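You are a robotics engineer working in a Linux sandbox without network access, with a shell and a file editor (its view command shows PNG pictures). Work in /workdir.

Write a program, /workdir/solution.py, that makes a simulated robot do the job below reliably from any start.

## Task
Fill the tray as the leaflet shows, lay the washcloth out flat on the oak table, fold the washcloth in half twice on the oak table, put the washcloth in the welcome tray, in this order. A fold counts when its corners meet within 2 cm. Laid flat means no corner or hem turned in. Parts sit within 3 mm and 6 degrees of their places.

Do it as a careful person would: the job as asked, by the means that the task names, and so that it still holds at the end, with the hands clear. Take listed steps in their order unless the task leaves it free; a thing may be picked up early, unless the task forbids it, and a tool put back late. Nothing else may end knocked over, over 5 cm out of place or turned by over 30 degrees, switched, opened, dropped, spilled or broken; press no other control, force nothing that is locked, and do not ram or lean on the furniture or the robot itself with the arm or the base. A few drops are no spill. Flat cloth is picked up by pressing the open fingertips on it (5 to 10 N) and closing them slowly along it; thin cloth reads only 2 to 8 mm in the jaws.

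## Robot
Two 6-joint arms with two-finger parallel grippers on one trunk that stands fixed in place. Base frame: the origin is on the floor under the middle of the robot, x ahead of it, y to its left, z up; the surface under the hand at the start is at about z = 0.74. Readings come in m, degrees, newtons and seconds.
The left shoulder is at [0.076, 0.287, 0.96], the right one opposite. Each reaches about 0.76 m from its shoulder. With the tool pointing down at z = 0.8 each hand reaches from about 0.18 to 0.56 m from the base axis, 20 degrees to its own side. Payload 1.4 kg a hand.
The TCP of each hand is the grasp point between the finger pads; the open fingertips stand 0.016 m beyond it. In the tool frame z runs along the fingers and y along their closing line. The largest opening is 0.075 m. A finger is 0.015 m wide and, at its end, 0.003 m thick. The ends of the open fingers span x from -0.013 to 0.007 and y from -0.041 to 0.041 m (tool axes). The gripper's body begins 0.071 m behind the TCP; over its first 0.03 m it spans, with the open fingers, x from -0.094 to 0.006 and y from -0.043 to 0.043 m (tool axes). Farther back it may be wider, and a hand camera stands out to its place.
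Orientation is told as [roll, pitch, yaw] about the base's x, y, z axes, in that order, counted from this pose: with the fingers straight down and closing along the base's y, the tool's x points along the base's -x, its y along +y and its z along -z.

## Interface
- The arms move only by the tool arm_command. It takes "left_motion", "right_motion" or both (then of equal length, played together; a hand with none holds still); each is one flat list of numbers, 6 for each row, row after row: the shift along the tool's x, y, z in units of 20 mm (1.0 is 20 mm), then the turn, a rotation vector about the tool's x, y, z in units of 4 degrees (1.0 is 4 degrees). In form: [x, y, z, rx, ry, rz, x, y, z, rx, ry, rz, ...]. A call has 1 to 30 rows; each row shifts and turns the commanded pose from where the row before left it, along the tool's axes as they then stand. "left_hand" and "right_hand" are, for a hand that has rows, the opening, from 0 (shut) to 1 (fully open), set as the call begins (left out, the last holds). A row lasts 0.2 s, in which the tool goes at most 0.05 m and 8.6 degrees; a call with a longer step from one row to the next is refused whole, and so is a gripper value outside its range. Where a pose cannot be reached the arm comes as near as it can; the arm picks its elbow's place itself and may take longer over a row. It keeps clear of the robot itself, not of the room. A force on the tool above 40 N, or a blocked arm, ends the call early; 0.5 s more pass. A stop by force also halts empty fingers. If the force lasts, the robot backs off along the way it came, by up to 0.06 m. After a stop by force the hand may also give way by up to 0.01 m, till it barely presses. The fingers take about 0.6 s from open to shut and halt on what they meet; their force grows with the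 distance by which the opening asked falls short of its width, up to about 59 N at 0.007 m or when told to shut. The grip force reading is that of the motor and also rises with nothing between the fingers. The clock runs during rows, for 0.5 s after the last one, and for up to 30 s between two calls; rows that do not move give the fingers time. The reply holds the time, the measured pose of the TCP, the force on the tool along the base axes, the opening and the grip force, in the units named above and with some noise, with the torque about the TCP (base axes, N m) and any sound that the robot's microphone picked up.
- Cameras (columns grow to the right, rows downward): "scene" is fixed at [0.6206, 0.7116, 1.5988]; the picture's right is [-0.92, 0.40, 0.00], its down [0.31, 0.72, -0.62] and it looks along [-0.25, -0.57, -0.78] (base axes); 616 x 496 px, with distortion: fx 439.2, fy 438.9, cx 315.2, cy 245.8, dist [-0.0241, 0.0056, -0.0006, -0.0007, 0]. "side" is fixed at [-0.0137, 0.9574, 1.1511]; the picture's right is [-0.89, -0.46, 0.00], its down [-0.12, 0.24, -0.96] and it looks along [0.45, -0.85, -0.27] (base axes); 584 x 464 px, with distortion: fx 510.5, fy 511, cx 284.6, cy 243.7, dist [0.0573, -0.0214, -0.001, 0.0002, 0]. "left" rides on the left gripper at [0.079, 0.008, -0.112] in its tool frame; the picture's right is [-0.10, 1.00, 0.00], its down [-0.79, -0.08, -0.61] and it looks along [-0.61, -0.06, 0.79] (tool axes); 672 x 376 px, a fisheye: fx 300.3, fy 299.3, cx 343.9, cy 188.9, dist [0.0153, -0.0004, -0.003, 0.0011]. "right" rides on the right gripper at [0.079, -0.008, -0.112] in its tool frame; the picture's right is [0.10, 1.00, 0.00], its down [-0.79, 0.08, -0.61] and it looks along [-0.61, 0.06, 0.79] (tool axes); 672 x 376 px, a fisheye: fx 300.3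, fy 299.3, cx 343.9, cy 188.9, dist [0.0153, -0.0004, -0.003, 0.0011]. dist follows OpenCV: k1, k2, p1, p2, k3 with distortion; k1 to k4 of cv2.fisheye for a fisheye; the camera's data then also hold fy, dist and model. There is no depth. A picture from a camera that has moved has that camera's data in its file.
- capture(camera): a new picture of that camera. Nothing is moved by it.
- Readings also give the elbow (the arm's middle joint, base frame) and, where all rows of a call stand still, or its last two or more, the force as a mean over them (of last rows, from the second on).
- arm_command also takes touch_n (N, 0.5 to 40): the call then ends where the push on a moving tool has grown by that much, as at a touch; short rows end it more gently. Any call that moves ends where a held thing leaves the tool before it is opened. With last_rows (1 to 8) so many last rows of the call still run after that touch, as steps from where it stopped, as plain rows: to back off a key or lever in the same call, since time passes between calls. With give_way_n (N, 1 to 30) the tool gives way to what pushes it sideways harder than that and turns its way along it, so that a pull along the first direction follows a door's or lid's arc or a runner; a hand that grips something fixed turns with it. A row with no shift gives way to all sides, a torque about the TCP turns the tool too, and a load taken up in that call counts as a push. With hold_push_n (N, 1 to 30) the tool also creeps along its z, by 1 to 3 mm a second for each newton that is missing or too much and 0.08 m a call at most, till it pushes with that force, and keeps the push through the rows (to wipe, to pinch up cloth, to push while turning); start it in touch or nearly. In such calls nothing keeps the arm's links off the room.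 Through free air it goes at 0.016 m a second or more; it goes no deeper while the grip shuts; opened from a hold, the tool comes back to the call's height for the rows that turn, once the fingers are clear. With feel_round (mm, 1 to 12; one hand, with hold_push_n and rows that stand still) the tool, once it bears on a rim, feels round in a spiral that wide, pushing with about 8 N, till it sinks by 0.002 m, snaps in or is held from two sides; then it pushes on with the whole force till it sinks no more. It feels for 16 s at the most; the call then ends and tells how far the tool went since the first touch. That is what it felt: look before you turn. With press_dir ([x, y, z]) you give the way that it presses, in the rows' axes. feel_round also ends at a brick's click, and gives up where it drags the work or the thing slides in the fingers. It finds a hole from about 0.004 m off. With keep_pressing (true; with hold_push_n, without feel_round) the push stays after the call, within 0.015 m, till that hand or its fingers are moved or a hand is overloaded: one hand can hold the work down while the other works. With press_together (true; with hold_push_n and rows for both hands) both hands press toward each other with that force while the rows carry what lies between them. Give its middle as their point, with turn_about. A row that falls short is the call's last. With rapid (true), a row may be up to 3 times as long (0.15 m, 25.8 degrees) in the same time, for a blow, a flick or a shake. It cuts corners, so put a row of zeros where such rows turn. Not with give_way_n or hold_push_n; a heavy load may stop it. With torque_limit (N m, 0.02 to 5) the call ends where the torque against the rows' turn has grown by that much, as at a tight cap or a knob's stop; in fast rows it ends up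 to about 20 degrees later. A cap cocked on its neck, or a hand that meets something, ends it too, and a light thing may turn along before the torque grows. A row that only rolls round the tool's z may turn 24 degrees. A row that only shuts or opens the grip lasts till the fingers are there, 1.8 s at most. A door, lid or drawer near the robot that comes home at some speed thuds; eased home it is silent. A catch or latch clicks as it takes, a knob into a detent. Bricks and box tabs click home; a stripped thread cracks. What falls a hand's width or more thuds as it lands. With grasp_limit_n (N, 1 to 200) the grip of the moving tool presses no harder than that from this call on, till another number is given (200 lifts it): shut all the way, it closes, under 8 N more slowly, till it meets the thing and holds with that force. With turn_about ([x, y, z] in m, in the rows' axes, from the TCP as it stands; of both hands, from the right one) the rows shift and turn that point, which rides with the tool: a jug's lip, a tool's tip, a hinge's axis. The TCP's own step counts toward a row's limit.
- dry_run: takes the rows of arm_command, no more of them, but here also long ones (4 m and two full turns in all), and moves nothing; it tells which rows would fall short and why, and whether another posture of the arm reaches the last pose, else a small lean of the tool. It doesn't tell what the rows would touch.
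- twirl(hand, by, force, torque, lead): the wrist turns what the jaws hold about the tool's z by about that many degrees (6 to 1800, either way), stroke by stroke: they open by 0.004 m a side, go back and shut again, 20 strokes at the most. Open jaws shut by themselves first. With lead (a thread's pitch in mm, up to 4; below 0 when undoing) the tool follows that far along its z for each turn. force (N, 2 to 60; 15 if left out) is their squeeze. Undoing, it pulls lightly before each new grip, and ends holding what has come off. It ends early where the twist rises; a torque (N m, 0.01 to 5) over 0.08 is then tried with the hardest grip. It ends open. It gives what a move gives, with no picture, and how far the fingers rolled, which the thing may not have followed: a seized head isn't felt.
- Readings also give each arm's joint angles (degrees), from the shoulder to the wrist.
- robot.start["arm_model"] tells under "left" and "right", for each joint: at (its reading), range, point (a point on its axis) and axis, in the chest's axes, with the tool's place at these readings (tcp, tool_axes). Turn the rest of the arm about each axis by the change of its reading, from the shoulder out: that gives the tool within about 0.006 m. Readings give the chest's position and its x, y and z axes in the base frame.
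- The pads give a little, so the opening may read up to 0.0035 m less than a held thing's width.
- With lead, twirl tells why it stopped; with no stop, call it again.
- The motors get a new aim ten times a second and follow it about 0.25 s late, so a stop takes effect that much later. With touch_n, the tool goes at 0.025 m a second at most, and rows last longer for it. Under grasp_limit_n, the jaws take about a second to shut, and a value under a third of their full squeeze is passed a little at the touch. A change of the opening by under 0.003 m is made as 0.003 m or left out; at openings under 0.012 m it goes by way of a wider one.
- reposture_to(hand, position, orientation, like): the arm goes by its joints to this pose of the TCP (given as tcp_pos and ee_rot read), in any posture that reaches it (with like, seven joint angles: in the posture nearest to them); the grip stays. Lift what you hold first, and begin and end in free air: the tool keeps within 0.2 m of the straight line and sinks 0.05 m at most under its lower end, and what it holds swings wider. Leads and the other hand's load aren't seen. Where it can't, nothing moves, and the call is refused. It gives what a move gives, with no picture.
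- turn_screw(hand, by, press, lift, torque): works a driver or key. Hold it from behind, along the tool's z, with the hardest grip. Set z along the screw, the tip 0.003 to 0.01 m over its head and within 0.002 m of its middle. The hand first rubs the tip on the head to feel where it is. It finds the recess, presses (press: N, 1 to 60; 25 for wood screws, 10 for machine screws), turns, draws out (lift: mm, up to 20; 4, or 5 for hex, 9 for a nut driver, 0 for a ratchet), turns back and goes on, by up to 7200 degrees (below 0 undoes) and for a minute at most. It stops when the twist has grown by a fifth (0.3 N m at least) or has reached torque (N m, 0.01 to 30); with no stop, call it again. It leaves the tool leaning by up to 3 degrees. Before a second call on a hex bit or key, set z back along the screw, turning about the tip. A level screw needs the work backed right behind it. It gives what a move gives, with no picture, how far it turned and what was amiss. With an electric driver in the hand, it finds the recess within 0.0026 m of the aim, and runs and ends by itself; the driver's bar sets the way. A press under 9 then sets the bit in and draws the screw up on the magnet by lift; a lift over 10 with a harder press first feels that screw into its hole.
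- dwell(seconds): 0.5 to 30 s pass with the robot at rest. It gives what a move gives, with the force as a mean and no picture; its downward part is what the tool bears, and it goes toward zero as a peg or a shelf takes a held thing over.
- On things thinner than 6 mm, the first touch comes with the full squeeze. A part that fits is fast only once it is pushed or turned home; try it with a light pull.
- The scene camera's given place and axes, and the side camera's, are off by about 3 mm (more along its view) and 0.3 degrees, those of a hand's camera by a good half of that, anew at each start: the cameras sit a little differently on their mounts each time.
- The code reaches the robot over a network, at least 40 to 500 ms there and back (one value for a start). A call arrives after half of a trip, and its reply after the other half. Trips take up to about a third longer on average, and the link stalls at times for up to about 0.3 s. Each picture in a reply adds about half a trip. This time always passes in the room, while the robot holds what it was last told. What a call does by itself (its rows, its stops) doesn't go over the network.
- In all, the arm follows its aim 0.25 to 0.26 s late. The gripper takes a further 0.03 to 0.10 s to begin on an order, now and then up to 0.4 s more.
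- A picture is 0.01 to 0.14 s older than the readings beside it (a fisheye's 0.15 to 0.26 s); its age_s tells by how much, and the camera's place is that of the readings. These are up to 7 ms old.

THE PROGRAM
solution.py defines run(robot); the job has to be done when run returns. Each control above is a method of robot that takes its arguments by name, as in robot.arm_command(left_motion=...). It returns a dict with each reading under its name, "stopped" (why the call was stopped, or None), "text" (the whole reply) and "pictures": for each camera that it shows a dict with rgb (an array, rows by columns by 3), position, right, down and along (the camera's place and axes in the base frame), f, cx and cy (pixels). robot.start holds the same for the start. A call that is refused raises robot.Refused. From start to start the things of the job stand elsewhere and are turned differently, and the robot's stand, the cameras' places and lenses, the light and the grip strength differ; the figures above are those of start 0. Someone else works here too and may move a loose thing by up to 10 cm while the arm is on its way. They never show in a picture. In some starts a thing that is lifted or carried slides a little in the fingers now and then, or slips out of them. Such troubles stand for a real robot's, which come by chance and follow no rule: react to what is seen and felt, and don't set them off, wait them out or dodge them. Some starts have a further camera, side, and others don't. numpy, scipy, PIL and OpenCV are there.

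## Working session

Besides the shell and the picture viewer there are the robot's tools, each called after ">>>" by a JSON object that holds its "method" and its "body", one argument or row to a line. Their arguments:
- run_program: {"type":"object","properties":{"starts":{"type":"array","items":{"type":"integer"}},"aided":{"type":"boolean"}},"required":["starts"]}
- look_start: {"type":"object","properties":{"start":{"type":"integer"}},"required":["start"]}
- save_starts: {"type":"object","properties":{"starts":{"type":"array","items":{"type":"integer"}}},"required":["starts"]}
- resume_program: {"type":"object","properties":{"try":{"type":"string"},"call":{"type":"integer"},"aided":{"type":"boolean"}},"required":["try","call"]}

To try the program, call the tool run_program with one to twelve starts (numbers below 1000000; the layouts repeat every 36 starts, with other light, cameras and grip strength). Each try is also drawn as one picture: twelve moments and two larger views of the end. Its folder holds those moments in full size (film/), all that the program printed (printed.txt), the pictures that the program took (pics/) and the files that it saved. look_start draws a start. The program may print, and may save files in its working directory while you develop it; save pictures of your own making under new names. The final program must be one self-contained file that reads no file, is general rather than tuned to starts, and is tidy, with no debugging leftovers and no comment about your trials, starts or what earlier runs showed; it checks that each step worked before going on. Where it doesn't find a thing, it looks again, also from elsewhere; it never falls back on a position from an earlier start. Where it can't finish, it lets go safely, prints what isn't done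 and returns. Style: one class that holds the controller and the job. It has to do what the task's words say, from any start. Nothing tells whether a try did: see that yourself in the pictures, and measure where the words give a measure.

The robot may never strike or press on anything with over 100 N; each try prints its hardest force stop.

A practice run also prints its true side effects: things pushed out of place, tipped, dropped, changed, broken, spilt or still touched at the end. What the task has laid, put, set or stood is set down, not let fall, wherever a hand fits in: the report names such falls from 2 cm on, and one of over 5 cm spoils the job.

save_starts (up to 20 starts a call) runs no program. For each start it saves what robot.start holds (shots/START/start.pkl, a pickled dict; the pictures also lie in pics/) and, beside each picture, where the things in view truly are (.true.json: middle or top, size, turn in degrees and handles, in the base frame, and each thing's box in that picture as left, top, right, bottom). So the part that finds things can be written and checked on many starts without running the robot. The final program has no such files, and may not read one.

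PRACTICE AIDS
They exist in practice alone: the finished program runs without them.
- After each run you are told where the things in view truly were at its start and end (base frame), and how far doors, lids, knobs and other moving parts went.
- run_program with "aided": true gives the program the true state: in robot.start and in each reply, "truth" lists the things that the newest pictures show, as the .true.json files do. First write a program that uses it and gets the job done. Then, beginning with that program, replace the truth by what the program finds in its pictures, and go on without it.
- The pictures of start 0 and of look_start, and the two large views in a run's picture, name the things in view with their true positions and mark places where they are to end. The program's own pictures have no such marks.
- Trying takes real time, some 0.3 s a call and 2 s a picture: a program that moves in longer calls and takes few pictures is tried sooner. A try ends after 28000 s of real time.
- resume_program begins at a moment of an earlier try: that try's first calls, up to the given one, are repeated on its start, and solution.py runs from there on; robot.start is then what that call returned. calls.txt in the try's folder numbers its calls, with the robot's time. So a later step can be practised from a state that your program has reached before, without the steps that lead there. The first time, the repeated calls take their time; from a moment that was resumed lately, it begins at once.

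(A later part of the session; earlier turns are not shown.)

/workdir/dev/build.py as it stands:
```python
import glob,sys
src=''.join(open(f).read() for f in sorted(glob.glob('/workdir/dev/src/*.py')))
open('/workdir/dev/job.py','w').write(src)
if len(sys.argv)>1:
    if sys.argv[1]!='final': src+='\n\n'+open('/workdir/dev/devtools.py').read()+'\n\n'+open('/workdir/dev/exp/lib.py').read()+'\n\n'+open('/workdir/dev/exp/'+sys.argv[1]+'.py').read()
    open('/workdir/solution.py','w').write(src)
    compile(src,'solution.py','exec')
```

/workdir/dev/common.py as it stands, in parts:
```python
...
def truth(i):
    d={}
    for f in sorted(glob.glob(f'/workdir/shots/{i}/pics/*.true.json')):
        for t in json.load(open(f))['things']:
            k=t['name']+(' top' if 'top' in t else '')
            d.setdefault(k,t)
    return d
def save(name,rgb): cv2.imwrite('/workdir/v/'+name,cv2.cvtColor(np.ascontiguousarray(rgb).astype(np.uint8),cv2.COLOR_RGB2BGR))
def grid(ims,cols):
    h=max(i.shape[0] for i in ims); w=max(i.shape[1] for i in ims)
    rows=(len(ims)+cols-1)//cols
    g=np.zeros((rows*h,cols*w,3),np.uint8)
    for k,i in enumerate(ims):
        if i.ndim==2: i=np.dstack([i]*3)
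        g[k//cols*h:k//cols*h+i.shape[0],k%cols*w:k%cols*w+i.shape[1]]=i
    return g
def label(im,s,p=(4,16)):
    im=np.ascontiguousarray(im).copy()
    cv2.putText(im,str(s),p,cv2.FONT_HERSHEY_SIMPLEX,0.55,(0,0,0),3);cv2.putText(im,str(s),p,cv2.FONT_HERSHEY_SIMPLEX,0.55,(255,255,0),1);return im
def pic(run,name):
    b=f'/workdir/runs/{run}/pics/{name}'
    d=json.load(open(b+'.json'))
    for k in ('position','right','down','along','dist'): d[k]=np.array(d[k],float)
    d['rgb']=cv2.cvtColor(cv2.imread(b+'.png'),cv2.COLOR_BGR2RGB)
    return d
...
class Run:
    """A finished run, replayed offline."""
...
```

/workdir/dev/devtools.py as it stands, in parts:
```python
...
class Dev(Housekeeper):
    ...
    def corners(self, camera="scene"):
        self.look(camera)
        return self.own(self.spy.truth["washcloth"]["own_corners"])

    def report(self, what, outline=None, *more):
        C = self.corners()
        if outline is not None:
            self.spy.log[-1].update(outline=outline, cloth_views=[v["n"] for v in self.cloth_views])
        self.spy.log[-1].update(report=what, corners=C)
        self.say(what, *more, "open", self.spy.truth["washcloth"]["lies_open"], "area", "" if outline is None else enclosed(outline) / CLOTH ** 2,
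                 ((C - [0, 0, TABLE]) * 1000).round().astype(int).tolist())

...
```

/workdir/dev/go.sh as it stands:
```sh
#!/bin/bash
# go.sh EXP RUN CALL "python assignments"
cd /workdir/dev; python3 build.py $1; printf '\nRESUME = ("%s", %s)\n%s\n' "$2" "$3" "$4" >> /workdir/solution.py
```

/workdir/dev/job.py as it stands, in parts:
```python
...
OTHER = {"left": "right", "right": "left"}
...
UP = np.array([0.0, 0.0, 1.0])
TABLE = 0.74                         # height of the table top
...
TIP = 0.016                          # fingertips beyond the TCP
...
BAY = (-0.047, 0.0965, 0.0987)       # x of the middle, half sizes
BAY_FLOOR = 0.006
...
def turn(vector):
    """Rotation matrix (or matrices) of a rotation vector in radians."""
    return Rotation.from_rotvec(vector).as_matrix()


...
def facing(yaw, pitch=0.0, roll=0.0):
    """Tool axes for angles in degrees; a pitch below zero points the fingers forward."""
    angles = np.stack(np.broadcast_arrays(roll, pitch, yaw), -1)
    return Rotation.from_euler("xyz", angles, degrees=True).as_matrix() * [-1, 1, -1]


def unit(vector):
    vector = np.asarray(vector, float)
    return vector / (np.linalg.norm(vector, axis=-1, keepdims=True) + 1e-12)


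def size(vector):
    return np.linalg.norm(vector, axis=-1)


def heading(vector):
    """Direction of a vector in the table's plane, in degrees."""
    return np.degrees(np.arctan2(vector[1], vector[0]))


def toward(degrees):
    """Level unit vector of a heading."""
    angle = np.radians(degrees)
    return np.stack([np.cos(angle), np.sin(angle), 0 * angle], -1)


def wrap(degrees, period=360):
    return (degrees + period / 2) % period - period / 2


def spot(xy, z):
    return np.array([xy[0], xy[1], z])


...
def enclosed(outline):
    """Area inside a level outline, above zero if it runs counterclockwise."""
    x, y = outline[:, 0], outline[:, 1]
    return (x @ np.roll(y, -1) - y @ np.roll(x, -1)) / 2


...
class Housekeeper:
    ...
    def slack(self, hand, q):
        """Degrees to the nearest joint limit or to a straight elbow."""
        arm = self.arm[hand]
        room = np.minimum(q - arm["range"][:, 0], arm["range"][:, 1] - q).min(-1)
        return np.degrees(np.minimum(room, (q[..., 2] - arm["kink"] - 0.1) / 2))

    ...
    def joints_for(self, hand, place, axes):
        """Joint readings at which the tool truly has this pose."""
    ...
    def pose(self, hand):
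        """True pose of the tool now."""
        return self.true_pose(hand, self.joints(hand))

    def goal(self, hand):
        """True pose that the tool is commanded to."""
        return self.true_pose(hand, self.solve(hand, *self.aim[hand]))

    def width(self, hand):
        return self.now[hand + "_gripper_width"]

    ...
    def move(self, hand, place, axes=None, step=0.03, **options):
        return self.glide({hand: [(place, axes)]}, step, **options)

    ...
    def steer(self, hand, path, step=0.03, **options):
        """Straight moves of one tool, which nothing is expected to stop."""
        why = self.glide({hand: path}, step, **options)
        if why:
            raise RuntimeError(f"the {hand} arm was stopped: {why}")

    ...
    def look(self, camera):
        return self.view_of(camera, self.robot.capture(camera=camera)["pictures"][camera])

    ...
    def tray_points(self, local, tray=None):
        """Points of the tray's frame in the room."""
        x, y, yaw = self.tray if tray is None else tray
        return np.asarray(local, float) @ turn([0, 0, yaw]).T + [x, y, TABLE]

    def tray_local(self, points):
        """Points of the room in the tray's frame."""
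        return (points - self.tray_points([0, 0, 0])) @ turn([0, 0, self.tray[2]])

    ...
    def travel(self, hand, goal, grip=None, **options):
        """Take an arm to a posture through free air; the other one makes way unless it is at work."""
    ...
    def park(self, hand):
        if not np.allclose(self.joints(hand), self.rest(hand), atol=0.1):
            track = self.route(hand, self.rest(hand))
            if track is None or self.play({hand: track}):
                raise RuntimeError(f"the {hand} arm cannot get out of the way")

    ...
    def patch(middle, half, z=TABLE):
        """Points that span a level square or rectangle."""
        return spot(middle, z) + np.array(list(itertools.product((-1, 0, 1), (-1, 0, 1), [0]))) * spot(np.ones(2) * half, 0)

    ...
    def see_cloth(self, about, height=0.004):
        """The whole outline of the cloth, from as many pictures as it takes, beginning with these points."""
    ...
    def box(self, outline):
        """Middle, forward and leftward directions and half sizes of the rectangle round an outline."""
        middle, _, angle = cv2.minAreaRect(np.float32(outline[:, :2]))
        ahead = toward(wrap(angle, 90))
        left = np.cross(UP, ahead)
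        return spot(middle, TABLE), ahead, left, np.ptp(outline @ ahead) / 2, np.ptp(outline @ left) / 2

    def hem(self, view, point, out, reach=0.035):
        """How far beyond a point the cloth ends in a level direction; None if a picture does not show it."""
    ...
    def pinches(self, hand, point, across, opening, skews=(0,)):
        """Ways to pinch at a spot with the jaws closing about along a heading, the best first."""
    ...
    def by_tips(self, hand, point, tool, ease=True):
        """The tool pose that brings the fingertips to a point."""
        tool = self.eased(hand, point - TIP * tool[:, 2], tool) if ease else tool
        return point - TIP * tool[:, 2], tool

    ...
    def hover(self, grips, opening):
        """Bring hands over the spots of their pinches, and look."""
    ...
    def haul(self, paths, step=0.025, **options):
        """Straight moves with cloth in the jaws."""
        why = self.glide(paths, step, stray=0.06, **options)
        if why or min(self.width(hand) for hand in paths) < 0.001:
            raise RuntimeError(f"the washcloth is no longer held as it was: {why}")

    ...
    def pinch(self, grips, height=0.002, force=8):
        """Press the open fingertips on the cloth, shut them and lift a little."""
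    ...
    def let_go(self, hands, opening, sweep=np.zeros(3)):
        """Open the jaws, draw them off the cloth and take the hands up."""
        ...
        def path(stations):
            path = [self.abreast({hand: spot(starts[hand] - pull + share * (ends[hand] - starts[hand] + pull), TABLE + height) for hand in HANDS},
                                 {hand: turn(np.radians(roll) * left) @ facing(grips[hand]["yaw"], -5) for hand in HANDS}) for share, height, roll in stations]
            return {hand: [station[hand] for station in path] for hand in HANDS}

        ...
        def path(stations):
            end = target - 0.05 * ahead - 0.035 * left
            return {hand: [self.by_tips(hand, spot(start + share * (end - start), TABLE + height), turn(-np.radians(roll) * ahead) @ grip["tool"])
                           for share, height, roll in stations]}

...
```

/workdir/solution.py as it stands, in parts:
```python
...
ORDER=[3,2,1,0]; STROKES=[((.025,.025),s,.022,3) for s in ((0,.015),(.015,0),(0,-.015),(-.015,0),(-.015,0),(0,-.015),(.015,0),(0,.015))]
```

```bash
cd /workdir/dev; cat common.py cv.py st.py cz.py; ls /workdir/runs | tail -5; cat /workdir/runs/028_start17/printed.txt | head
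```

```text
import pickle, json, numpy as np, cv2, glob, os
def start(i): return pickle.load(open(f'/workdir/shots/{i}/start.pkl','rb'))
def truth(i):
    d={}
    for f in sorted(glob.glob(f'/workdir/shots/{i}/pics/*.true.json')):
        for t in json.load(open(f))['things']:
            k=t['name']+(' top' if 'top' in t else '')
            d.setdefault(k,t)
    return d
def save(name,rgb): cv2.imwrite('/workdir/v/'+name,cv2.cvtColor(np.ascontiguousarray(rgb).astype(np.uint8),cv2.COLOR_RGB2BGR))
def grid(ims,cols):
    h=max(i.shape[0] for i in ims); w=max(i.shape[1] for i in ims)
    rows=(len(ims)+cols-1)//cols
    g=np.zeros((rows*h,cols*w,3),np.uint8)
    for k,i in enumerate(ims):
        if i.ndim==2: i=np.dstack([i]*3)
        g[k//cols*h:k//cols*h+i.shape[0],k%cols*w:k%cols*w+i.shape[1]]=i
    return g
def label(im,s,p=(4,16)):
    im=np.ascontiguousarray(im).copy()
    cv2.putText(im,str(s),p,cv2.FONT_HERSHEY_SIMPLEX,0.55,(0,0,0),3);cv2.putText(im,str(s),p,cv2.FONT_HERSHEY_SIMPLEX,0.55,(255,255,0),1);return im
def pic(run,name):
    b=f'/workdir/runs/{run}/pics/{name}'
    d=json.load(open(b+'.json'))
    for k in ('position','right','down','along','dist'): d[k]=np.array(d[k],float)
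    d['rgb']=cv2.cvtColor(cv2.imread(b+'.png'),cv2.COLOR_BGR2RGB)
    return d
def picnames(run,cam=''):
    return sorted(os.path.basename(f)[:-4] for f in glob.glob(f'/workdir/runs/{run}/pics/*{cam}.png'))
class Fake:
    def __init__(s,st): s.start=st
def job(i):
    import job as jb
    return jb.Housekeeper(Fake(start(i)))
np.set_printoptions(linewidth=200,suppress=True,precision=3)
class Run:
    """A finished run, replayed offline."""
    def __init__(s,name):
        import job as jb
        if not os.path.isdir(f'/workdir/runs/{name}'): name=os.path.basename(sorted(glob.glob(f'/workdir/runs/{name}*'))[-1])
        s.name=name; d=pickle.load(open(f'/workdir/runs/{name}/log.pkl','rb')); s.log=d['log']; s.state=d['state']
        s.H=jb.Housekeeper(Fake(d['start'])); s.H.__dict__.update({k:v for k,v in d['state'].items() if k in ('flaw','tray','things','sightings','arm','mount','backdrop')})
        caps=[e for e in s.log if e['kind']=='capture']
        names=sorted(picnames(name),key=lambda n:int(n.split('_')[0]))
        for e,n in zip(caps[::-1],names[::-1]): e['file']=n
        s.looks=[e for e in caps if 'camera' in e]
        T=[t for t in d['start'].get('truth') or [] if t['name']=='welcome tray' and 'top' in t]
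        s.true_tray=np.array(T[0]['top'][:2])+[.047,0] if T else None
    def own(s,p,tray=None):
        if s.true_tray is None: s.true_tray=np.array(truth(int(s.name.split('start')[1].split('_')[0])%36)['welcome tray top']['top'][:2])+[.047,0]
        return s.H.tray_points(np.array(p,float)-[*s.true_tray,.74],tray)
    def view(s,e,final=False):
        if isinstance(e,int): e=[x for x in s.looks if x['n']<=e][-1]
        p=pic(s.name,e['file']); assert e['file'].endswith(e['camera']); p.setdefault('model','pinhole')
        if e['width'] is not None: p['width']=e['width']
        s.H.flaw=s.state['flaw'] if final else e['flaw']
        if 'mind' in e: s.H.__dict__.update(__import__('copy').deepcopy(e['mind']))
        v=s.H.view_of(e['camera'],p); v['n']=e['n']; v['tag']=e['tag']; v['truth']=e['truth']; return v
    def views(s,f=lambda e:True,final=False): return [s.view(e,final) for e in s.looks if f(e)]
def mark(H,v,pts,col=(255,255,0),im=None,r=3,k=1):
    im=v['rgb'].copy() if im is None else im
    for p in H.project(v,np.array(pts,float).reshape(-1,3)): cv2.circle(im,(int((p[0]+.5)*k),int((p[1]+.5)*k)),r,col,1)
    return im
def ortho(H,v,c,half,cell,z=0.742):
    g=H.level_grid((c[0]-half,c[1]-half),(c[0]+half-1e-9,c[1]+half-1e-9),z,cell)[::-1,::-1]
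    px=H.project(v,g); im=H.sample(v['rgb'],px)*np.where(H.sample(v['free'],px)>.99,1,.3)[...,None]
    return np.ascontiguousarray(im.clip(0,255).astype(np.uint8))
def opix(p,c,half,cell): return (int((c[1]+half-p[1])/cell),int((c[0]+half-p[0])/cell))
# cloth views: python3 cv.py RUN[,RUN..] -> ortho mosaics at each report with an outline
import sys
from common import *
import job as jb
ims=[]; cols=0
rows=[]
for name in sys.argv[1].split(','):
    R=Run(name); H=R.H; row=[]
    for e in R.log:
        if 'outline' in e and (len(sys.argv)<3 or e['report'] in sys.argv[2].split(',')):
            vs=[R.view(n) for n in e['cloth_views']]
            c=e['outline'].mean(0); half=.2; cell=.0016
            g=H.level_grid((c[0]-half,c[1]-half),(c[0]+half-1e-9,c[1]+half-1e-9),.744,cell)[::-1,::-1]
            acc=0;w=1e-12
            for v in vs:
                px=H.project(v,g); k=(H.sample(v['free'],px)>.99)*jb.unit(v['place']-g)[...,2]**16
                acc=acc+k[...,None]*H.sample(v['rgb'],px); w=w+k
            im=np.ascontiguousarray((acc/w[...,None]).clip(0,255).astype(np.uint8))
            for p in e['outline'][::2]: im[min(max(opix(p,c,half,cell)[1],0),im.shape[0]-1),min(max(opix(p,c,half,cell)[0],0),im.shape[1]-1)]=(0,255,0)
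            for t in H.tips(e['outline']): cv2.line(im,opix(t['point'],c,half,cell),opix(t['point']+.02*jb.toward(t['inward']),c,half,cell),(0,0,255),1)
            for k,p in enumerate(e['corners']): cv2.circle(im,opix(p,c,half,cell),4,(255,255,0),1)
            row.append(label(im,f"{name.split('start')[-1]}:{e['n']} {e['report']}"))
    rows.append(row)
cols=min(max(len(r) for r in rows),6)
for r in rows: ims+=r+[np.zeros((1,1,3),np.uint8)]*(-len(r)%cols)
save('a.png',grid(ims,cols))
# python3 st.py RUN -> hand-camera pictures of the cloth after stow/fold plus scene crops
import sys
from common import *
import job as jb
R=Run(sys.argv[1]); H=R.H; ims=[]
es=[e for e in R.looks if e['kind']=='capture' and 'file' in e and e['tag'] in sys.argv[2].split(',')]
for e in es:
    v=R.view(e)
    T=e['truth'].get('washcloth')
    if not T: continue
    c=R.own(T['centre']); p=H.project(v,c); s=100 if e['camera']=='scene' else 170
    im=cv2.getRectSubPix(v['rgb'],(2*s,2*s),tuple(map(float,p)))
    ims.append(label(cv2.resize(im,(340,340),interpolation=cv2.INTER_CUBIC),f"{e['n']} {e['camera']}"))
save('a.png',grid(ims[-12:],4))
# python3 cz.py NNN report -> zoomed crops round the corners in the pictures of that report
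import sys
from common import *
import job as jb
ims=[]
for d in sorted(glob.glob(f'/workdir/runs/{sys.argv[1]}_*')):
    if not os.path.exists(d+'/log.pkl'): continue
    R=Run(os.path.basename(d)); H=R.H
    for e in R.log:
        if e.get('report')==sys.argv[2]:
            C=e['corners']; groups=[C] if sys.argv[2]!='fold1' else [C[np.argsort(C[:,1])[2:]],C[np.argsort(C[:,1])[:2]]]
            for G in groups:
                c=G.mean(0); vs=[R.view(n) for n in e['cloth_views']]
                vs=[v for v in vs if H.clear(v,H.project(v,c[None]))[0]]
                if not vs: continue
                v=min(vs,key=lambda v:jb.size(v['place']-c)); p=H.project(v,c); s=45;k=2.5
                im=cv2.resize(cv2.getRectSubPix(v['rgb'],(2*s,2*s),tuple(map(float,p))),None,fx=k,fy=k,interpolation=cv2.INTER_CUBIC)
                for g in G: q=(H.project(v,g)-p+s)*k; cv2.circle(im,(int(q[0]),int(q[1])),2,(255,255,0) if g[2]>.7455 else (0,255,0),1)
                ims.append(label(im,R.name.split('start')[1]))
save('a.png',grid(ims[:24],6))
034_start24
034_start28
034_start33
034_start34
035_start17
fold1 [ 2  6 17] [10 14  5]
fold2 done at call 107 [3 2 1 0]
folded [5 7] [5 0] [ 2 -8] z [10 18 23  3] max 15 at [483 284] open 0.26 w 75 75
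held [2 7] [-7  1] [ -1 -10] z [16 28 45  3] max 17 at [481 289] open 0.25 w 4 75
up [1 8] [-29 -64] [ 11 -99] z [ 15 178 229   3] max 107 at [491 240] open 0.21 w 4 75
above [-5 10] [-67 -89] [ -42 -106] z [ 34 165 228  26] max 122 at [ 435 -122] open 0.24 w 4 75
in [-7  9] [-92 -23] [-34  27] z [36 18 44 26] max 95 at [ 435 -123] open 0.26 w 4 75
stowed [-7  9] [-92 -24] [-44  28] z [35 20  9 26] max 95 at [ 435 -123] open 0.27 w 49 75
box [28 -5] 9 [156 160] 0.9
cpu 3 MB 191 t 279.4 calls 136
```

```bash
cd /workdir/dev; cat > exp/v5.py <<'EOF'
def tip(H, h):
    p, R = H.pose(h); return p + TIP * R[:, 2]

mm = lambda v: (np.array(v) * 1000).round().astype(int)

def stack(H, what, T=None):
    K = H.corners()[H.order]
    print(what, *mm((K[:3] - K[3])[:, :2]), "z", mm(K[:, 2] - TABLE), "max", mm(size(K[:, None, :2] - K[:, :2]).max()), "at", mm(K[3, :2]),
          "open", H.spy.truth["washcloth"]["lies_open"], "w", mm(H.width("left")), mm(H.width("right")))

def experiment(H):
    H.order = ORDER
    outline = H.see_cloth(H.patch((0.43, H.site[1] + 0.07), 0.1), 0.012)
    stack(H, "folded"); H.report("fold2", outline)
    H.tag = "stow"
    trial(H, outline, *VARIANT)
    outline = H.see_cloth(H.patch(H.tray_points([BAY[0], 0, 0]), 0.11), 0.018)
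    b = H.box(outline); stack(H, "stowed"); H.report("stowed", outline)
    print("box", mm(H.tray_local(b[0])[:2] - (BAY[0], 0)), round(heading(b[1])), mm(b[3:]) * 2, round(enclosed(outline) / b[3] / b[4] / 4, 2))

def trial(H, outline, inset, opening, ups, downs, hand="left"):
    middle, ahead, left, depth, length = H.box(outline)
    out = unit(ahead + left)
    corner = middle + depth * ahead + length * left + 0.012 * UP
    grip = next(g for g in H.pinches(hand, corner - inset * out, heading(out) + 90, opening) if abs(wrap(g["yaw"] - heading(out))) < 90)
    found = H.corner(H.hover({hand: grip}, opening)[hand], corner, ahead, left, 0.02)
    point = grip["point"] = found - inset * out
    print("yaw", grip["yaw"], np.degrees(np.arcsin(grip["tool"][2, 0])), mm(found))
    H.pinch({hand: grip}, 0.002)
    stack(H, "held")
    bay = H.tray_points([BAY[0], 0, BAY_FLOOR])
    diag = toward(np.degrees(H.tray[2]) + 45)
    H.haul({hand: [H.by_tips(hand, spot(point - s * out, TABLE + z), facing(heading(out), p)) for s, z, p in ups]}, 0.02)
    stack(H, "up")
    s, z, p = downs[0]
    H.haul({hand: [H.by_tips(hand, bay + s * diag + z * UP, facing(heading(diag), p))]}, 0.015, rest=4)
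    stack(H, "above")
    for s, z, p in downs[1:]:
        H.haul({hand: [H.by_tips(hand, bay + s * diag + z * UP, facing(heading(diag), p))]}, 0.015)
        H.look("scene")
    stack(H, "in")
    H.let_go([hand], 0.06)
EOF
./go.sh v5 028_start17 107 "ORDER=[3,2,1,0]; VARIANT=(0.03,0.073,[(0.005,0.05,0),(0.03,0.11,0),(0.08,0.18,0),(0.13,0.25,0)],[(-0.1,0.24,0),(-0.09,0.18,0),(-0.03,0.15,0),(0.03,0.1,0),(0.065,0.05,0),(0.075,0.008,0)])"
```

```text
(no output)
```

>>> {"method": "resume_program", "body": {
  "try": "028_start17",
  "call": 107,
  "aided": true
}}

```text
start 17: the program ran to its end; ended at 284 s after 38 calls; force stops 0; side effects: none; picture: runs/036_start17/film.png
truly, at the start (base frame, m): monoi flask middle [0.579, -0.193, 0.779], turned 50.0 degrees; lotion flask middle [0.238, -0.337, 0.779], turned 94.0 degrees; bath salts flask middle [0.526, -0.335, 0.779], turned 87.0 degrees; guest soap middle [0.435, -0.325, 0.752], turned 42.0 degrees; bud vase middle [0.576, -0.28, 0.764], turned -15.0 degrees; tiare flower middle [0.54, 0.001, 0.751], turned -44.0 degrees; washcloth middle [0.31, 0.102, 0.757], its own corners [[0.272, 0.199, 0.743], [0.342, 0.12, 0.743], [0.435, 0.008, 0.743], [0.185, 0.052, 0.743]], 39% lying open; oak table top [0.525, 0.375, 0.74], turned -90.0 degrees; welcome tray top [0.333, -0.175, 0.746], turned -90.0 degrees; flower block middle [0.575, 0.055, 0.754], turned -90.0 degrees; welcome tray middle [0.38, -0.175, 0.751], turned -90.0 degrees
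truly, at the end (base frame, m): monoi flask middle [0.579, -0.193, 0.779], turned 50.0 degrees; lotion flask middle [0.238, -0.337, 0.779], turned 94.0 degrees; bath salts flask middle [0.526, -0.335, 0.779], turned 87.0 degrees; guest soap middle [0.435, -0.325, 0.752], turned 42.0 degrees; bud vase middle [0.576, -0.28, 0.764], turned -15.0 degrees; tiare flower middle [0.568, -0.009, 0.751], turned -176.0 degrees; washcloth middle [0.345, -0.162, 0.766], its own corners [[0.39, -0.098, 0.749], [0.419, -0.111, 0.759], [0.414, -0.101, 0.754], [0.414, -0.104, 0.749]], 22% lying open; oak table top [0.525, 0.375, 0.74], turned -90.0 degrees; welcome tray top [0.333, -0.175, 0.746], turned -90.0 degrees; welcome tray middle [0.38, -0.175, 0.751], turned -90.0 degrees; flower block middle [0.575, 0.055, 0.754], turned -90.0 degrees; orange t-shirt middle [0.412, 0.599, 0.766], its own corners (two of the hem, then the upper outer ends) [[0.43, 0.591, 0.741], [0.396, 0.65, 0.741], [0.374, 0.686, 0.745], [0.479, 0.526, 0.741]], the middle of its top edge [0.412, 0.714, 0.741], 24% lying open; leaflet middle [0.758, -0.169, 0.873], turned -89.0 degrees
folded [5 7] [5 0] [ 2 -8] z [10 18 23  3] max 15 at [483 284] open 0.26 w 75 75
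yaw 52.52884244918824 -5.0 [489 292 752]
held [-4  5] [-10  -5] [-15 -12] z [35 55 56 18] max 20 at [485 291] open 0.21 w 11 75
up [-2  5] [-9 -3] [-14 -10] z [263 284 285 248] max 19 at [408 191] open 0.13 w 10 75
above [-4 14] [-9 17] [-15  14] z [244 268 271 234] max 21 at [ 290 -223] open 0.14 w 9 75
in [7 6] [ 2 -2] [-4 -6] z [33 57 59  9] max 16 at [ 404 -103] open 0.18 w 8 75
stowed [24 -6] [24 -3] [ 29 -13] z [ 9 14 19  9] max 32 at [395 -95] open 0.22 w 60 75
box [15 14] -12 [156 146] 0.84
cpu 2 MB 185 t 282.4 calls 145
```

```bash
cd /workdir/dev; python3 st.py 036 stow
```

```text
(no output)
```

View /workdir/v/a.png

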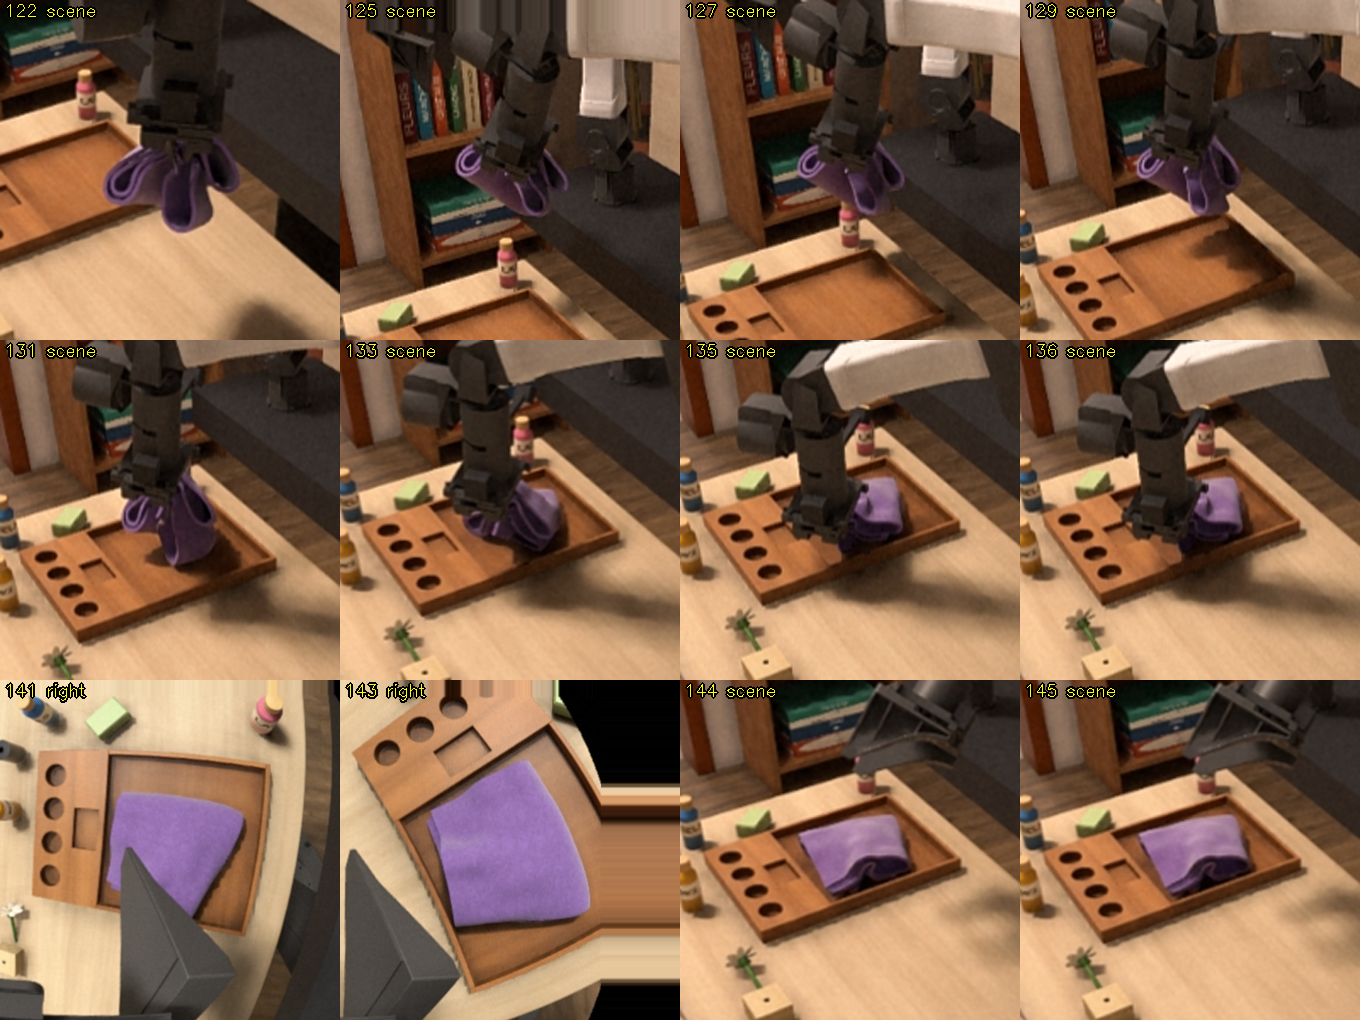

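```bash
cd /workdir/dev; cat > t54.py <<'EOF'
import sys
from common import *
import job as jb
mm=lambda v:(np.array(v)*1000).round().astype(int)
for d in sorted(glob.glob(f'/workdir/runs/{sys.argv[1]}_*')):
    if not os.path.exists(d+'/log.pkl'): continue
    R=Run(os.path.basename(d)); L=R.log
    reps=[e for e in L if 'report' in e and e['tag']=='stow'][:4]
    if not reps: continue
    o=np.argsort(reps[0]['corners'][:,2])
    print(f"{R.name.split('start')[1]:>3}",' | '.join(e['report'][:3]+' '+' '.join('%3d,%3d'%tuple(x) for x in mm((e['corners'][o][1:]-e['corners'][o][0])[:,:2])) for e in reps))
EOF
python3 t54.py 034
```

```text
  0 bef  -2,  5   1, -1  -4, -2 | pin  -3,  5   1, -1  -5, -3 | in  -4,-11   1,-18  -5,-19 | sto   4,-10  12,-14   9,-14
  1 bef  12,  4   9,  6   1, -6 | pin  12,  3  10,  5  -1, -6 | in  10,-15  11,-15   3,-28 | sto   7,-18  11,-17   4,-27
 11 bef   1,  7  -3,  6 -21,-10 | pin   0,  7  -4,  5 -22,-13 | sto   1,  7  -4,  5 -22, -9 | pin   0,  7  -6,  4 -26,-13
 12 bef  17, -4  13, -2  -4, -5 | pin  17, -5  14, -3  -6, -6 | in  16,-22  12,-21  -7,-33 | sto  22,-12  16,-10   2,-25
 16 bef  -8,  8  -6,  7 -18, -3 | pin  -8,  8  -6,  5 -19, -4 | in  -7,  2   1, -9 -11,-18 | sto  -6,  3  -1, -7  -9,-17
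 17 bef -10, 14  -5, 17 -28, 18 | pin -12, 14  -7, 17 -32, 17 | in  -7, -3  -1, -1 -21,  0 | sto  -7, -2  -1, -1 -21,  2
 19 bef   7,  4   6, -9  11,-20 | pin   6,  4   6, -9  13,-21 | in   3, -8   5,-21  16,-32 | sto   9, -3  18,-12  35,-14
 23 bef   4,  9   5, 11   0,  3 | pin   3,  9   3, 11  -2,  2 | in   2, -1   3,  0   1,-11 | sto   1, -1   3,  0   1,-11
 24 bef  -5, 10 -11, -2 -18, -9 | pin  -6, 10 -13, -3 -19,-11 | in -12, -8 -20,-24 -24,-33 | sto -11, -7 -18,-24 -20,-34
 28 bef   9, -2  19, -1  22,-20 | pin   9, -2  16, -1  20,-18 | in   0,-17   9,-18  17,-33 | sto   5,-11  14,-11  23,-26
 33 bef   2,  6   4,  1 -12, -7 | pin   1,  7   4,  1 -15, -9 | in  -6, -3  -1,-16 -19,-26 | sto  -6, -3   0,-17 -17,-29
 34 bef   5,  8  11,  8  -5, -4 | pin   6,  8  12,  7  -5, -4 | in   5,  2  11,  1  -3,-11 | sto   5,  1  11,  0  -3,-10
```

```bash
cd /workdir/dev; sed -n '1,/^def trial/p' exp/v5.py | head -n -1 > exp/v6.py; cat >> exp/v6.py <<'EOF'
def trial(H, outline, roll, opening, deep, legs, hand="right"):
    middle, ahead, left, depth, length = H.box(outline)
    edge = middle - length * left
    tool = turn(np.radians(roll) * ahead) @ facing(heading(ahead), 0)
    low = lambda p, w: p + (w / 2 + 0.002) * tool[:, 1] - TIP * tool[:, 2]
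    print("tool", tool[:, 2].round(2), tool[:, 1].round(2), H.slack(hand, H.joints_for(hand, low(edge, opening), tool)).round())
    H.park(OTHER[hand])
    H.travel(hand, H.joints_for(hand, low(edge - 0.03 * left, opening) + 0.12 * UP, tool), opening)
    H.look(hand)
    H.steer(hand, [(low(edge - 0.02 * left + 0.01 * UP, opening), tool), (low(edge - 0.015 * left - 0.002 * UP, opening), tool)], 0.015)
    H.look(hand)
    H.steer(hand, [(low(edge + deep * left - 0.002 * UP, opening), tool)], 0.008)
    print("tip", mm(H.pose(hand)[0] - low(edge + deep * left, opening)))
    stack(H, "under"); H.look(hand)
    H.move(hand, low(edge + (deep + 0.003) * left + 0.003 * UP, 0.012), tool, 0.008, grip=0.0, rest=1, grasp_limit_n=200)
    stack(H, "held"); H.look(hand)
    bay = H.tray_points([BAY[0], 0, BAY_FLOOR])
    frame = turn([0, 0, H.tray[2]])
    first = (edge + deep * left - bay) @ frame
    print("from", mm(first))
    for leg in legs:
        H.haul({hand: [H.by_tips(hand, bay + frame @ [s * first[0], y + sy * first[1], z], turn(np.radians(yaw) * UP) @ frame @ turn([np.radians(r), 0, 0]) @ facing(0, 0)) for s, sy, y, z, yaw, r in leg]}, 0.015)
        stack(H, f"leg {np.degrees(np.arcsin(H.pose(hand)[1][2, :2])).round()}")
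    place, tool = H.goal(hand)
    H.move(hand, place + 0.01 * tool[:, 1], tool, 0.006, grip=0.035)
    H.move(hand, place + 0.01 * tool[:, 1] - 0.04 * tool[:, 2], tool, 0.01)
    H.look(hand)
    H.move(hand, place - 0.04 * tool[:, 2] + 0.1 * UP, tool)
EOF
./go.sh v6 028_start17 107 "ORDER=[3,2,1,0]; VARIANT=(55,0.05,0.02,[[(1,1,0,0.02,0,55),(0.4,0,0.24,0.04,-15,55),(0.05,0,0.17,0.055,-10,55),(0,0,0.12,0.06,0,55)],[(0,0,0.05,0.05,0,55),(0,0,-0.02,0.03,0,55),(0,0,-0.05,0.012,0,55)]])"
```

```text
(no output)
```

>>> {"method": "resume_program", "body": {
  "try": "028_start17",
  "call": 107,
  "aided": true
}}

```text
start 17: the program ran to its end; ended at 271 s after 31 calls; force stops 0; side effects: none; picture: runs/037_start17/film.png
truly, at the start (base frame, m): monoi flask middle [0.579, -0.193, 0.779], turned 50.0 degrees; lotion flask middle [0.238, -0.337, 0.779], turned 94.0 degrees; bath salts flask middle [0.526, -0.335, 0.779], turned 87.0 degrees; guest soap middle [0.435, -0.325, 0.752], turned 42.0 degrees; bud vase middle [0.576, -0.28, 0.764], turned -15.0 degrees; tiare flower middle [0.54, 0.001, 0.751], turned -44.0 degrees; washcloth middle [0.31, 0.102, 0.757], its own corners [[0.272, 0.199, 0.743], [0.342, 0.12, 0.743], [0.435, 0.008, 0.743], [0.185, 0.052, 0.743]], 39% lying open; oak table top [0.525, 0.375, 0.74], turned -90.0 degrees; welcome tray top [0.333, -0.175, 0.746], turned -90.0 degrees; flower block middle [0.575, 0.055, 0.754], turned -90.0 degrees; welcome tray middle [0.38, -0.175, 0.751], turned -90.0 degrees
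truly, at the end (base frame, m): monoi flask middle [0.579, -0.193, 0.779], turned 50.0 degrees; lotion flask middle [0.238, -0.337, 0.779], turned 94.0 degrees; bath salts flask middle [0.526, -0.335, 0.779], turned 87.0 degrees; guest soap middle [0.435, -0.325, 0.752], turned 42.0 degrees; bud vase middle [0.576, -0.28, 0.764], turned -15.0 degrees; tiare flower middle [0.568, -0.009, 0.751], turned -176.0 degrees; washcloth middle [0.331, -0.171, 0.758], its own corners [[0.397, -0.093, 0.749], [0.403, -0.122, 0.769], [0.408, -0.111, 0.763], [0.4, -0.087, 0.759]], 28% lying open; oak table top [0.525, 0.375, 0.74], turned -90.0 degrees; welcome tray top [0.333, -0.175, 0.746], turned -90.0 degrees; welcome tray middle [0.38, -0.175, 0.751], turned -90.0 degrees; orange t-shirt middle [0.412, 0.599, 0.766], its own corners (two of the hem, then the upper outer ends) [[0.43, 0.591, 0.741], [0.396, 0.65, 0.741], [0.374, 0.686, 0.745], [0.479, 0.526, 0.741]], the middle of its top edge [0.412, 0.714, 0.741], 24% lying open; flower block middle [0.575, 0.055, 0.754], turned -90.0 degrees; leaflet middle [0.758, -0.169, 0.873], turned -89.0 degrees
folded [5 7] [5 0] [ 2 -8] z [10 18 23  3] max 15 at [483 284] open 0.26 w 75 75
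tool [-0.11  0.81 -0.57] [-0.07  0.57  0.82] 20.0
tip [1 1 2]
under [4 7] [5 0] [ 2 -8] z [10 18 23  3] max 15 at [483 285] open 0.25 w 75 50
held [4 7] [5 0] [  1 -11] z [11 18 23  3] max 18 at [483 285] open 0.24 w 75 9
from [ 94 327  -6]
leg [ 1. 54.] [6 6] [  9 -13] [  3 -23] z [12 17 21  3] max 29 at [402  49] open 0.22 w 75 9
leg [ 0. 55.] [2 6] [ 11 -18] [  5 -29] z [19 23 29  9] max 35 at [402 -90] open 0.27 w 75 9
stowed [3 6] [ 11 -18] [  6 -29] z [19 23 29  9] max 35 at [402 -90] open 0.28 w 75 75
box [-3  7] 2 [156 164] 0.92
cpu 2 MB 185 t 269.9 calls 138
```

```bash
cd /workdir/dev; cat > rp.py <<'EOF'
# python3 rp.py RUN camera first last [cols] -> raw pictures
import sys
from common import *
R=Run(sys.argv[1]); ims=[]
for e in R.looks:
    if e['kind']=='capture' and e['camera'] in sys.argv[2].split(',') and int(sys.argv[3])<=e['n']<=int(sys.argv[4]):
        im=pic(R.name,e['file'])['rgb']
        ims.append(label(im[:300,110:560] if e['camera'] in ('left','right') else im,f"{e['n']} {e['camera']}"))
save('a.png',grid(ims,int(sys.argv[5]) if len(sys.argv)>5 else 3))
EOF
python3 rp.py 037 right 113 135
```

```text
(no output)
```

View /workdir/v/a.png

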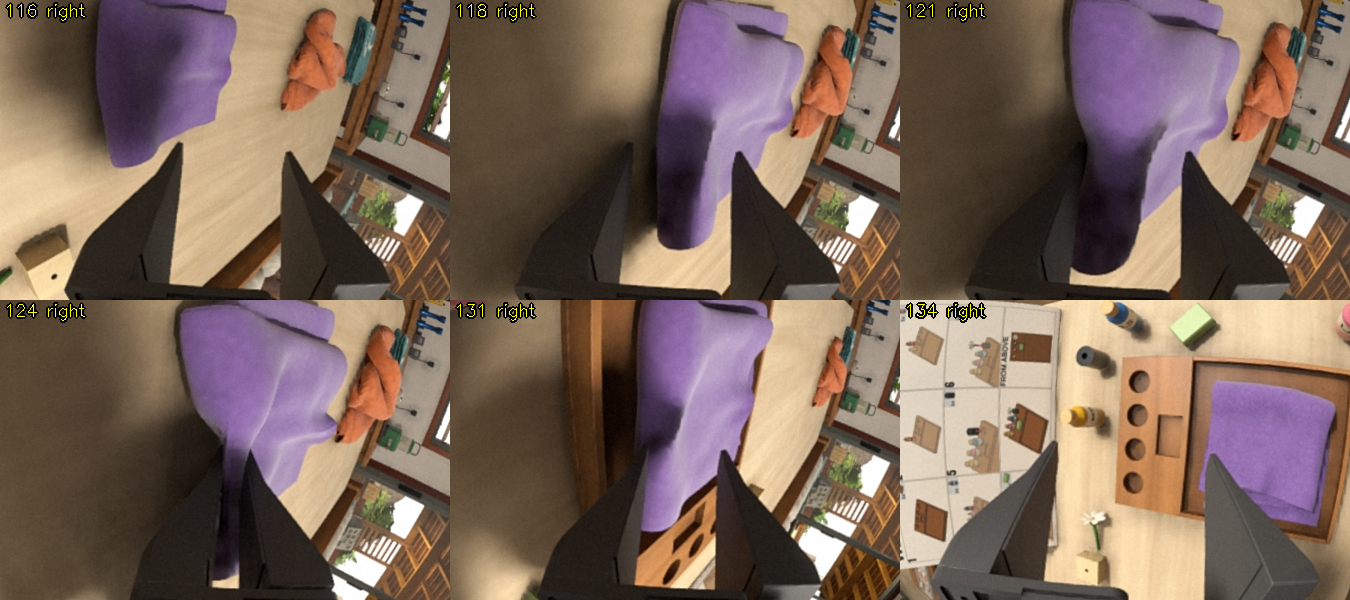

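```bash
cd /workdir/dev; sed -n '1,/^def trial/p' exp/v5.py | head -n -1 > exp/v7.py; cat >> exp/v7.py <<'EOF'
def trial(H, outline, roll, inner, outer, height, legs, hand="right"):
    middle, ahead, left, depth, length = H.box(outline)
    wide = inner + outer
    point = middle - (length - (inner - outer) / 2) * left + 0.012 * UP
    grip = next(g for g in H.pinches(hand, point, heading(left), wide) if abs(g["yaw"]) < 90)
    flat = grip["tool"]
    grip["tool"] = turn(np.radians(roll) * ahead) @ flat
    beyond = H.hem(H.hover({hand: grip}, wide)[hand], point - (inner - outer) / 2 * left, -left, 0.02)
    point = grip["point"] = point - beyond * left
    H.pinch({hand: grip}, height)
    stack(H, "held"); H.look(hand)
    bay = H.tray_points([BAY[0], 0, BAY_FLOOR])
    frame = turn([0, 0, H.tray[2]])
    first = (point - bay) @ frame
    flat = turn(-np.radians(heading(ahead)) * UP) @ flat
    for leg in legs:
        H.haul({hand: [H.by_tips(hand, bay + frame @ [s * first[0], y + sy * first[1], z], turn(np.radians(yaw) * UP) @ frame @ turn([np.radians(r), 0, 0]) @ flat) for s, sy, y, z, yaw, r in leg]}, 0.015)
        stack(H, f"leg {np.degrees(np.arcsin(H.pose(hand)[1][2, :2])).round()}"); H.look(hand)
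    H.let_go([hand], 0.06)
EOF
./go.sh v7 028_start17 107 "ORDER=[3,2,1,0]; VARIANT=(0,0.055,0.018,0.006,[[(1,1,-0.01,0.02,0,-10),(0.4,0,0.24,0.04,-15,-40),(0.05,0,0.17,0.055,-10,-40),(0,0,0.12,0.06,0,-40)],[(0,0,0.05,0.05,0,-40),(0,0,-0.02,0.03,0,-40),(0,0,-0.06,0.015,0,-40)]])"
```

```text
(no output)
```

>>> {"method": "resume_program", "body": {
  "try": "028_start17",
  "call": 107,
  "aided": true
}}

```text
start 17: the program ran to its end; ended at 270 s after 29 calls; force stops 0; side effects: none; picture: runs/038_start17/film.png
truly, at the start (base frame, m): monoi flask middle [0.579, -0.193, 0.779], turned 50.0 degrees; lotion flask middle [0.238, -0.337, 0.779], turned 94.0 degrees; bath salts flask middle [0.526, -0.335, 0.779], turned 87.0 degrees; guest soap middle [0.435, -0.325, 0.752], turned 42.0 degrees; bud vase middle [0.576, -0.28, 0.764], turned -15.0 degrees; tiare flower middle [0.54, 0.001, 0.751], turned -44.0 degrees; washcloth middle [0.31, 0.102, 0.757], its own corners [[0.272, 0.199, 0.743], [0.342, 0.12, 0.743], [0.435, 0.008, 0.743], [0.185, 0.052, 0.743]], 39% lying open; oak table top [0.525, 0.375, 0.74], turned -90.0 degrees; welcome tray top [0.333, -0.175, 0.746], turned -90.0 degrees; flower block middle [0.575, 0.055, 0.754], turned -90.0 degrees; welcome tray middle [0.38, -0.175, 0.751], turned -90.0 degrees
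truly, at the end (base frame, m): monoi flask middle [0.579, -0.193, 0.779], turned 50.0 degrees; lotion flask middle [0.238, -0.337, 0.779], turned 94.0 degrees; bath salts flask middle [0.526, -0.335, 0.779], turned 87.0 degrees; guest soap middle [0.435, -0.325, 0.752], turned 42.0 degrees; bud vase middle [0.576, -0.28, 0.764], turned -15.0 degrees; tiare flower middle [0.568, -0.009, 0.751], turned -176.0 degrees; washcloth middle [0.329, -0.196, 0.76], its own corners [[0.379, -0.113, 0.749], [0.385, -0.12, 0.769], [0.383, -0.114, 0.763], [0.38, -0.111, 0.756]], 25% lying open; oak table top [0.525, 0.375, 0.74], turned -90.0 degrees; welcome tray top [0.333, -0.175, 0.746], turned -90.0 degrees; welcome tray middle [0.38, -0.175, 0.751], turned -90.0 degrees; flower block middle [0.575, 0.055, 0.754], turned -90.0 degrees; orange t-shirt middle [0.412, 0.599, 0.766], its own corners (two of the hem, then the upper outer ends) [[0.43, 0.591, 0.741], [0.396, 0.65, 0.741], [0.374, 0.686, 0.745], [0.479, 0.526, 0.741]], the middle of its top edge [0.412, 0.714, 0.741], 24% lying open; leaflet middle [0.758, -0.169, 0.873], turned -89.0 degrees
folded [5 7] [5 0] [ 2 -8] z [10 18 23  3] max 15 at [483 284] open 0.26 w 75 75
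held [5 6] [ 6 -1] [ 2 -8] z [10 18 23  3] max 14 at [491 262] open 0.21 w 75 11
leg [-19. -30.] [5 7] [7 0] [ 6 -5] z [10 18 23  3] max 12 at [397  32] open 0.18 w 75 10
leg [-10. -36.] [1 2] [ 4 -2] [ 4 -6] z [16 23 30  9] max 9 at [ 383 -110] open 0.22 w 75 10
stowed [1 2] [ 4 -1] [ 6 -7] z [16 23 29  9] max 10 at [ 384 -110] open 0.25 w 75 75
box [ -7 -23] 13 [152 144] 0.92
cpu 2 MB 182 t 268.6 calls 136
```

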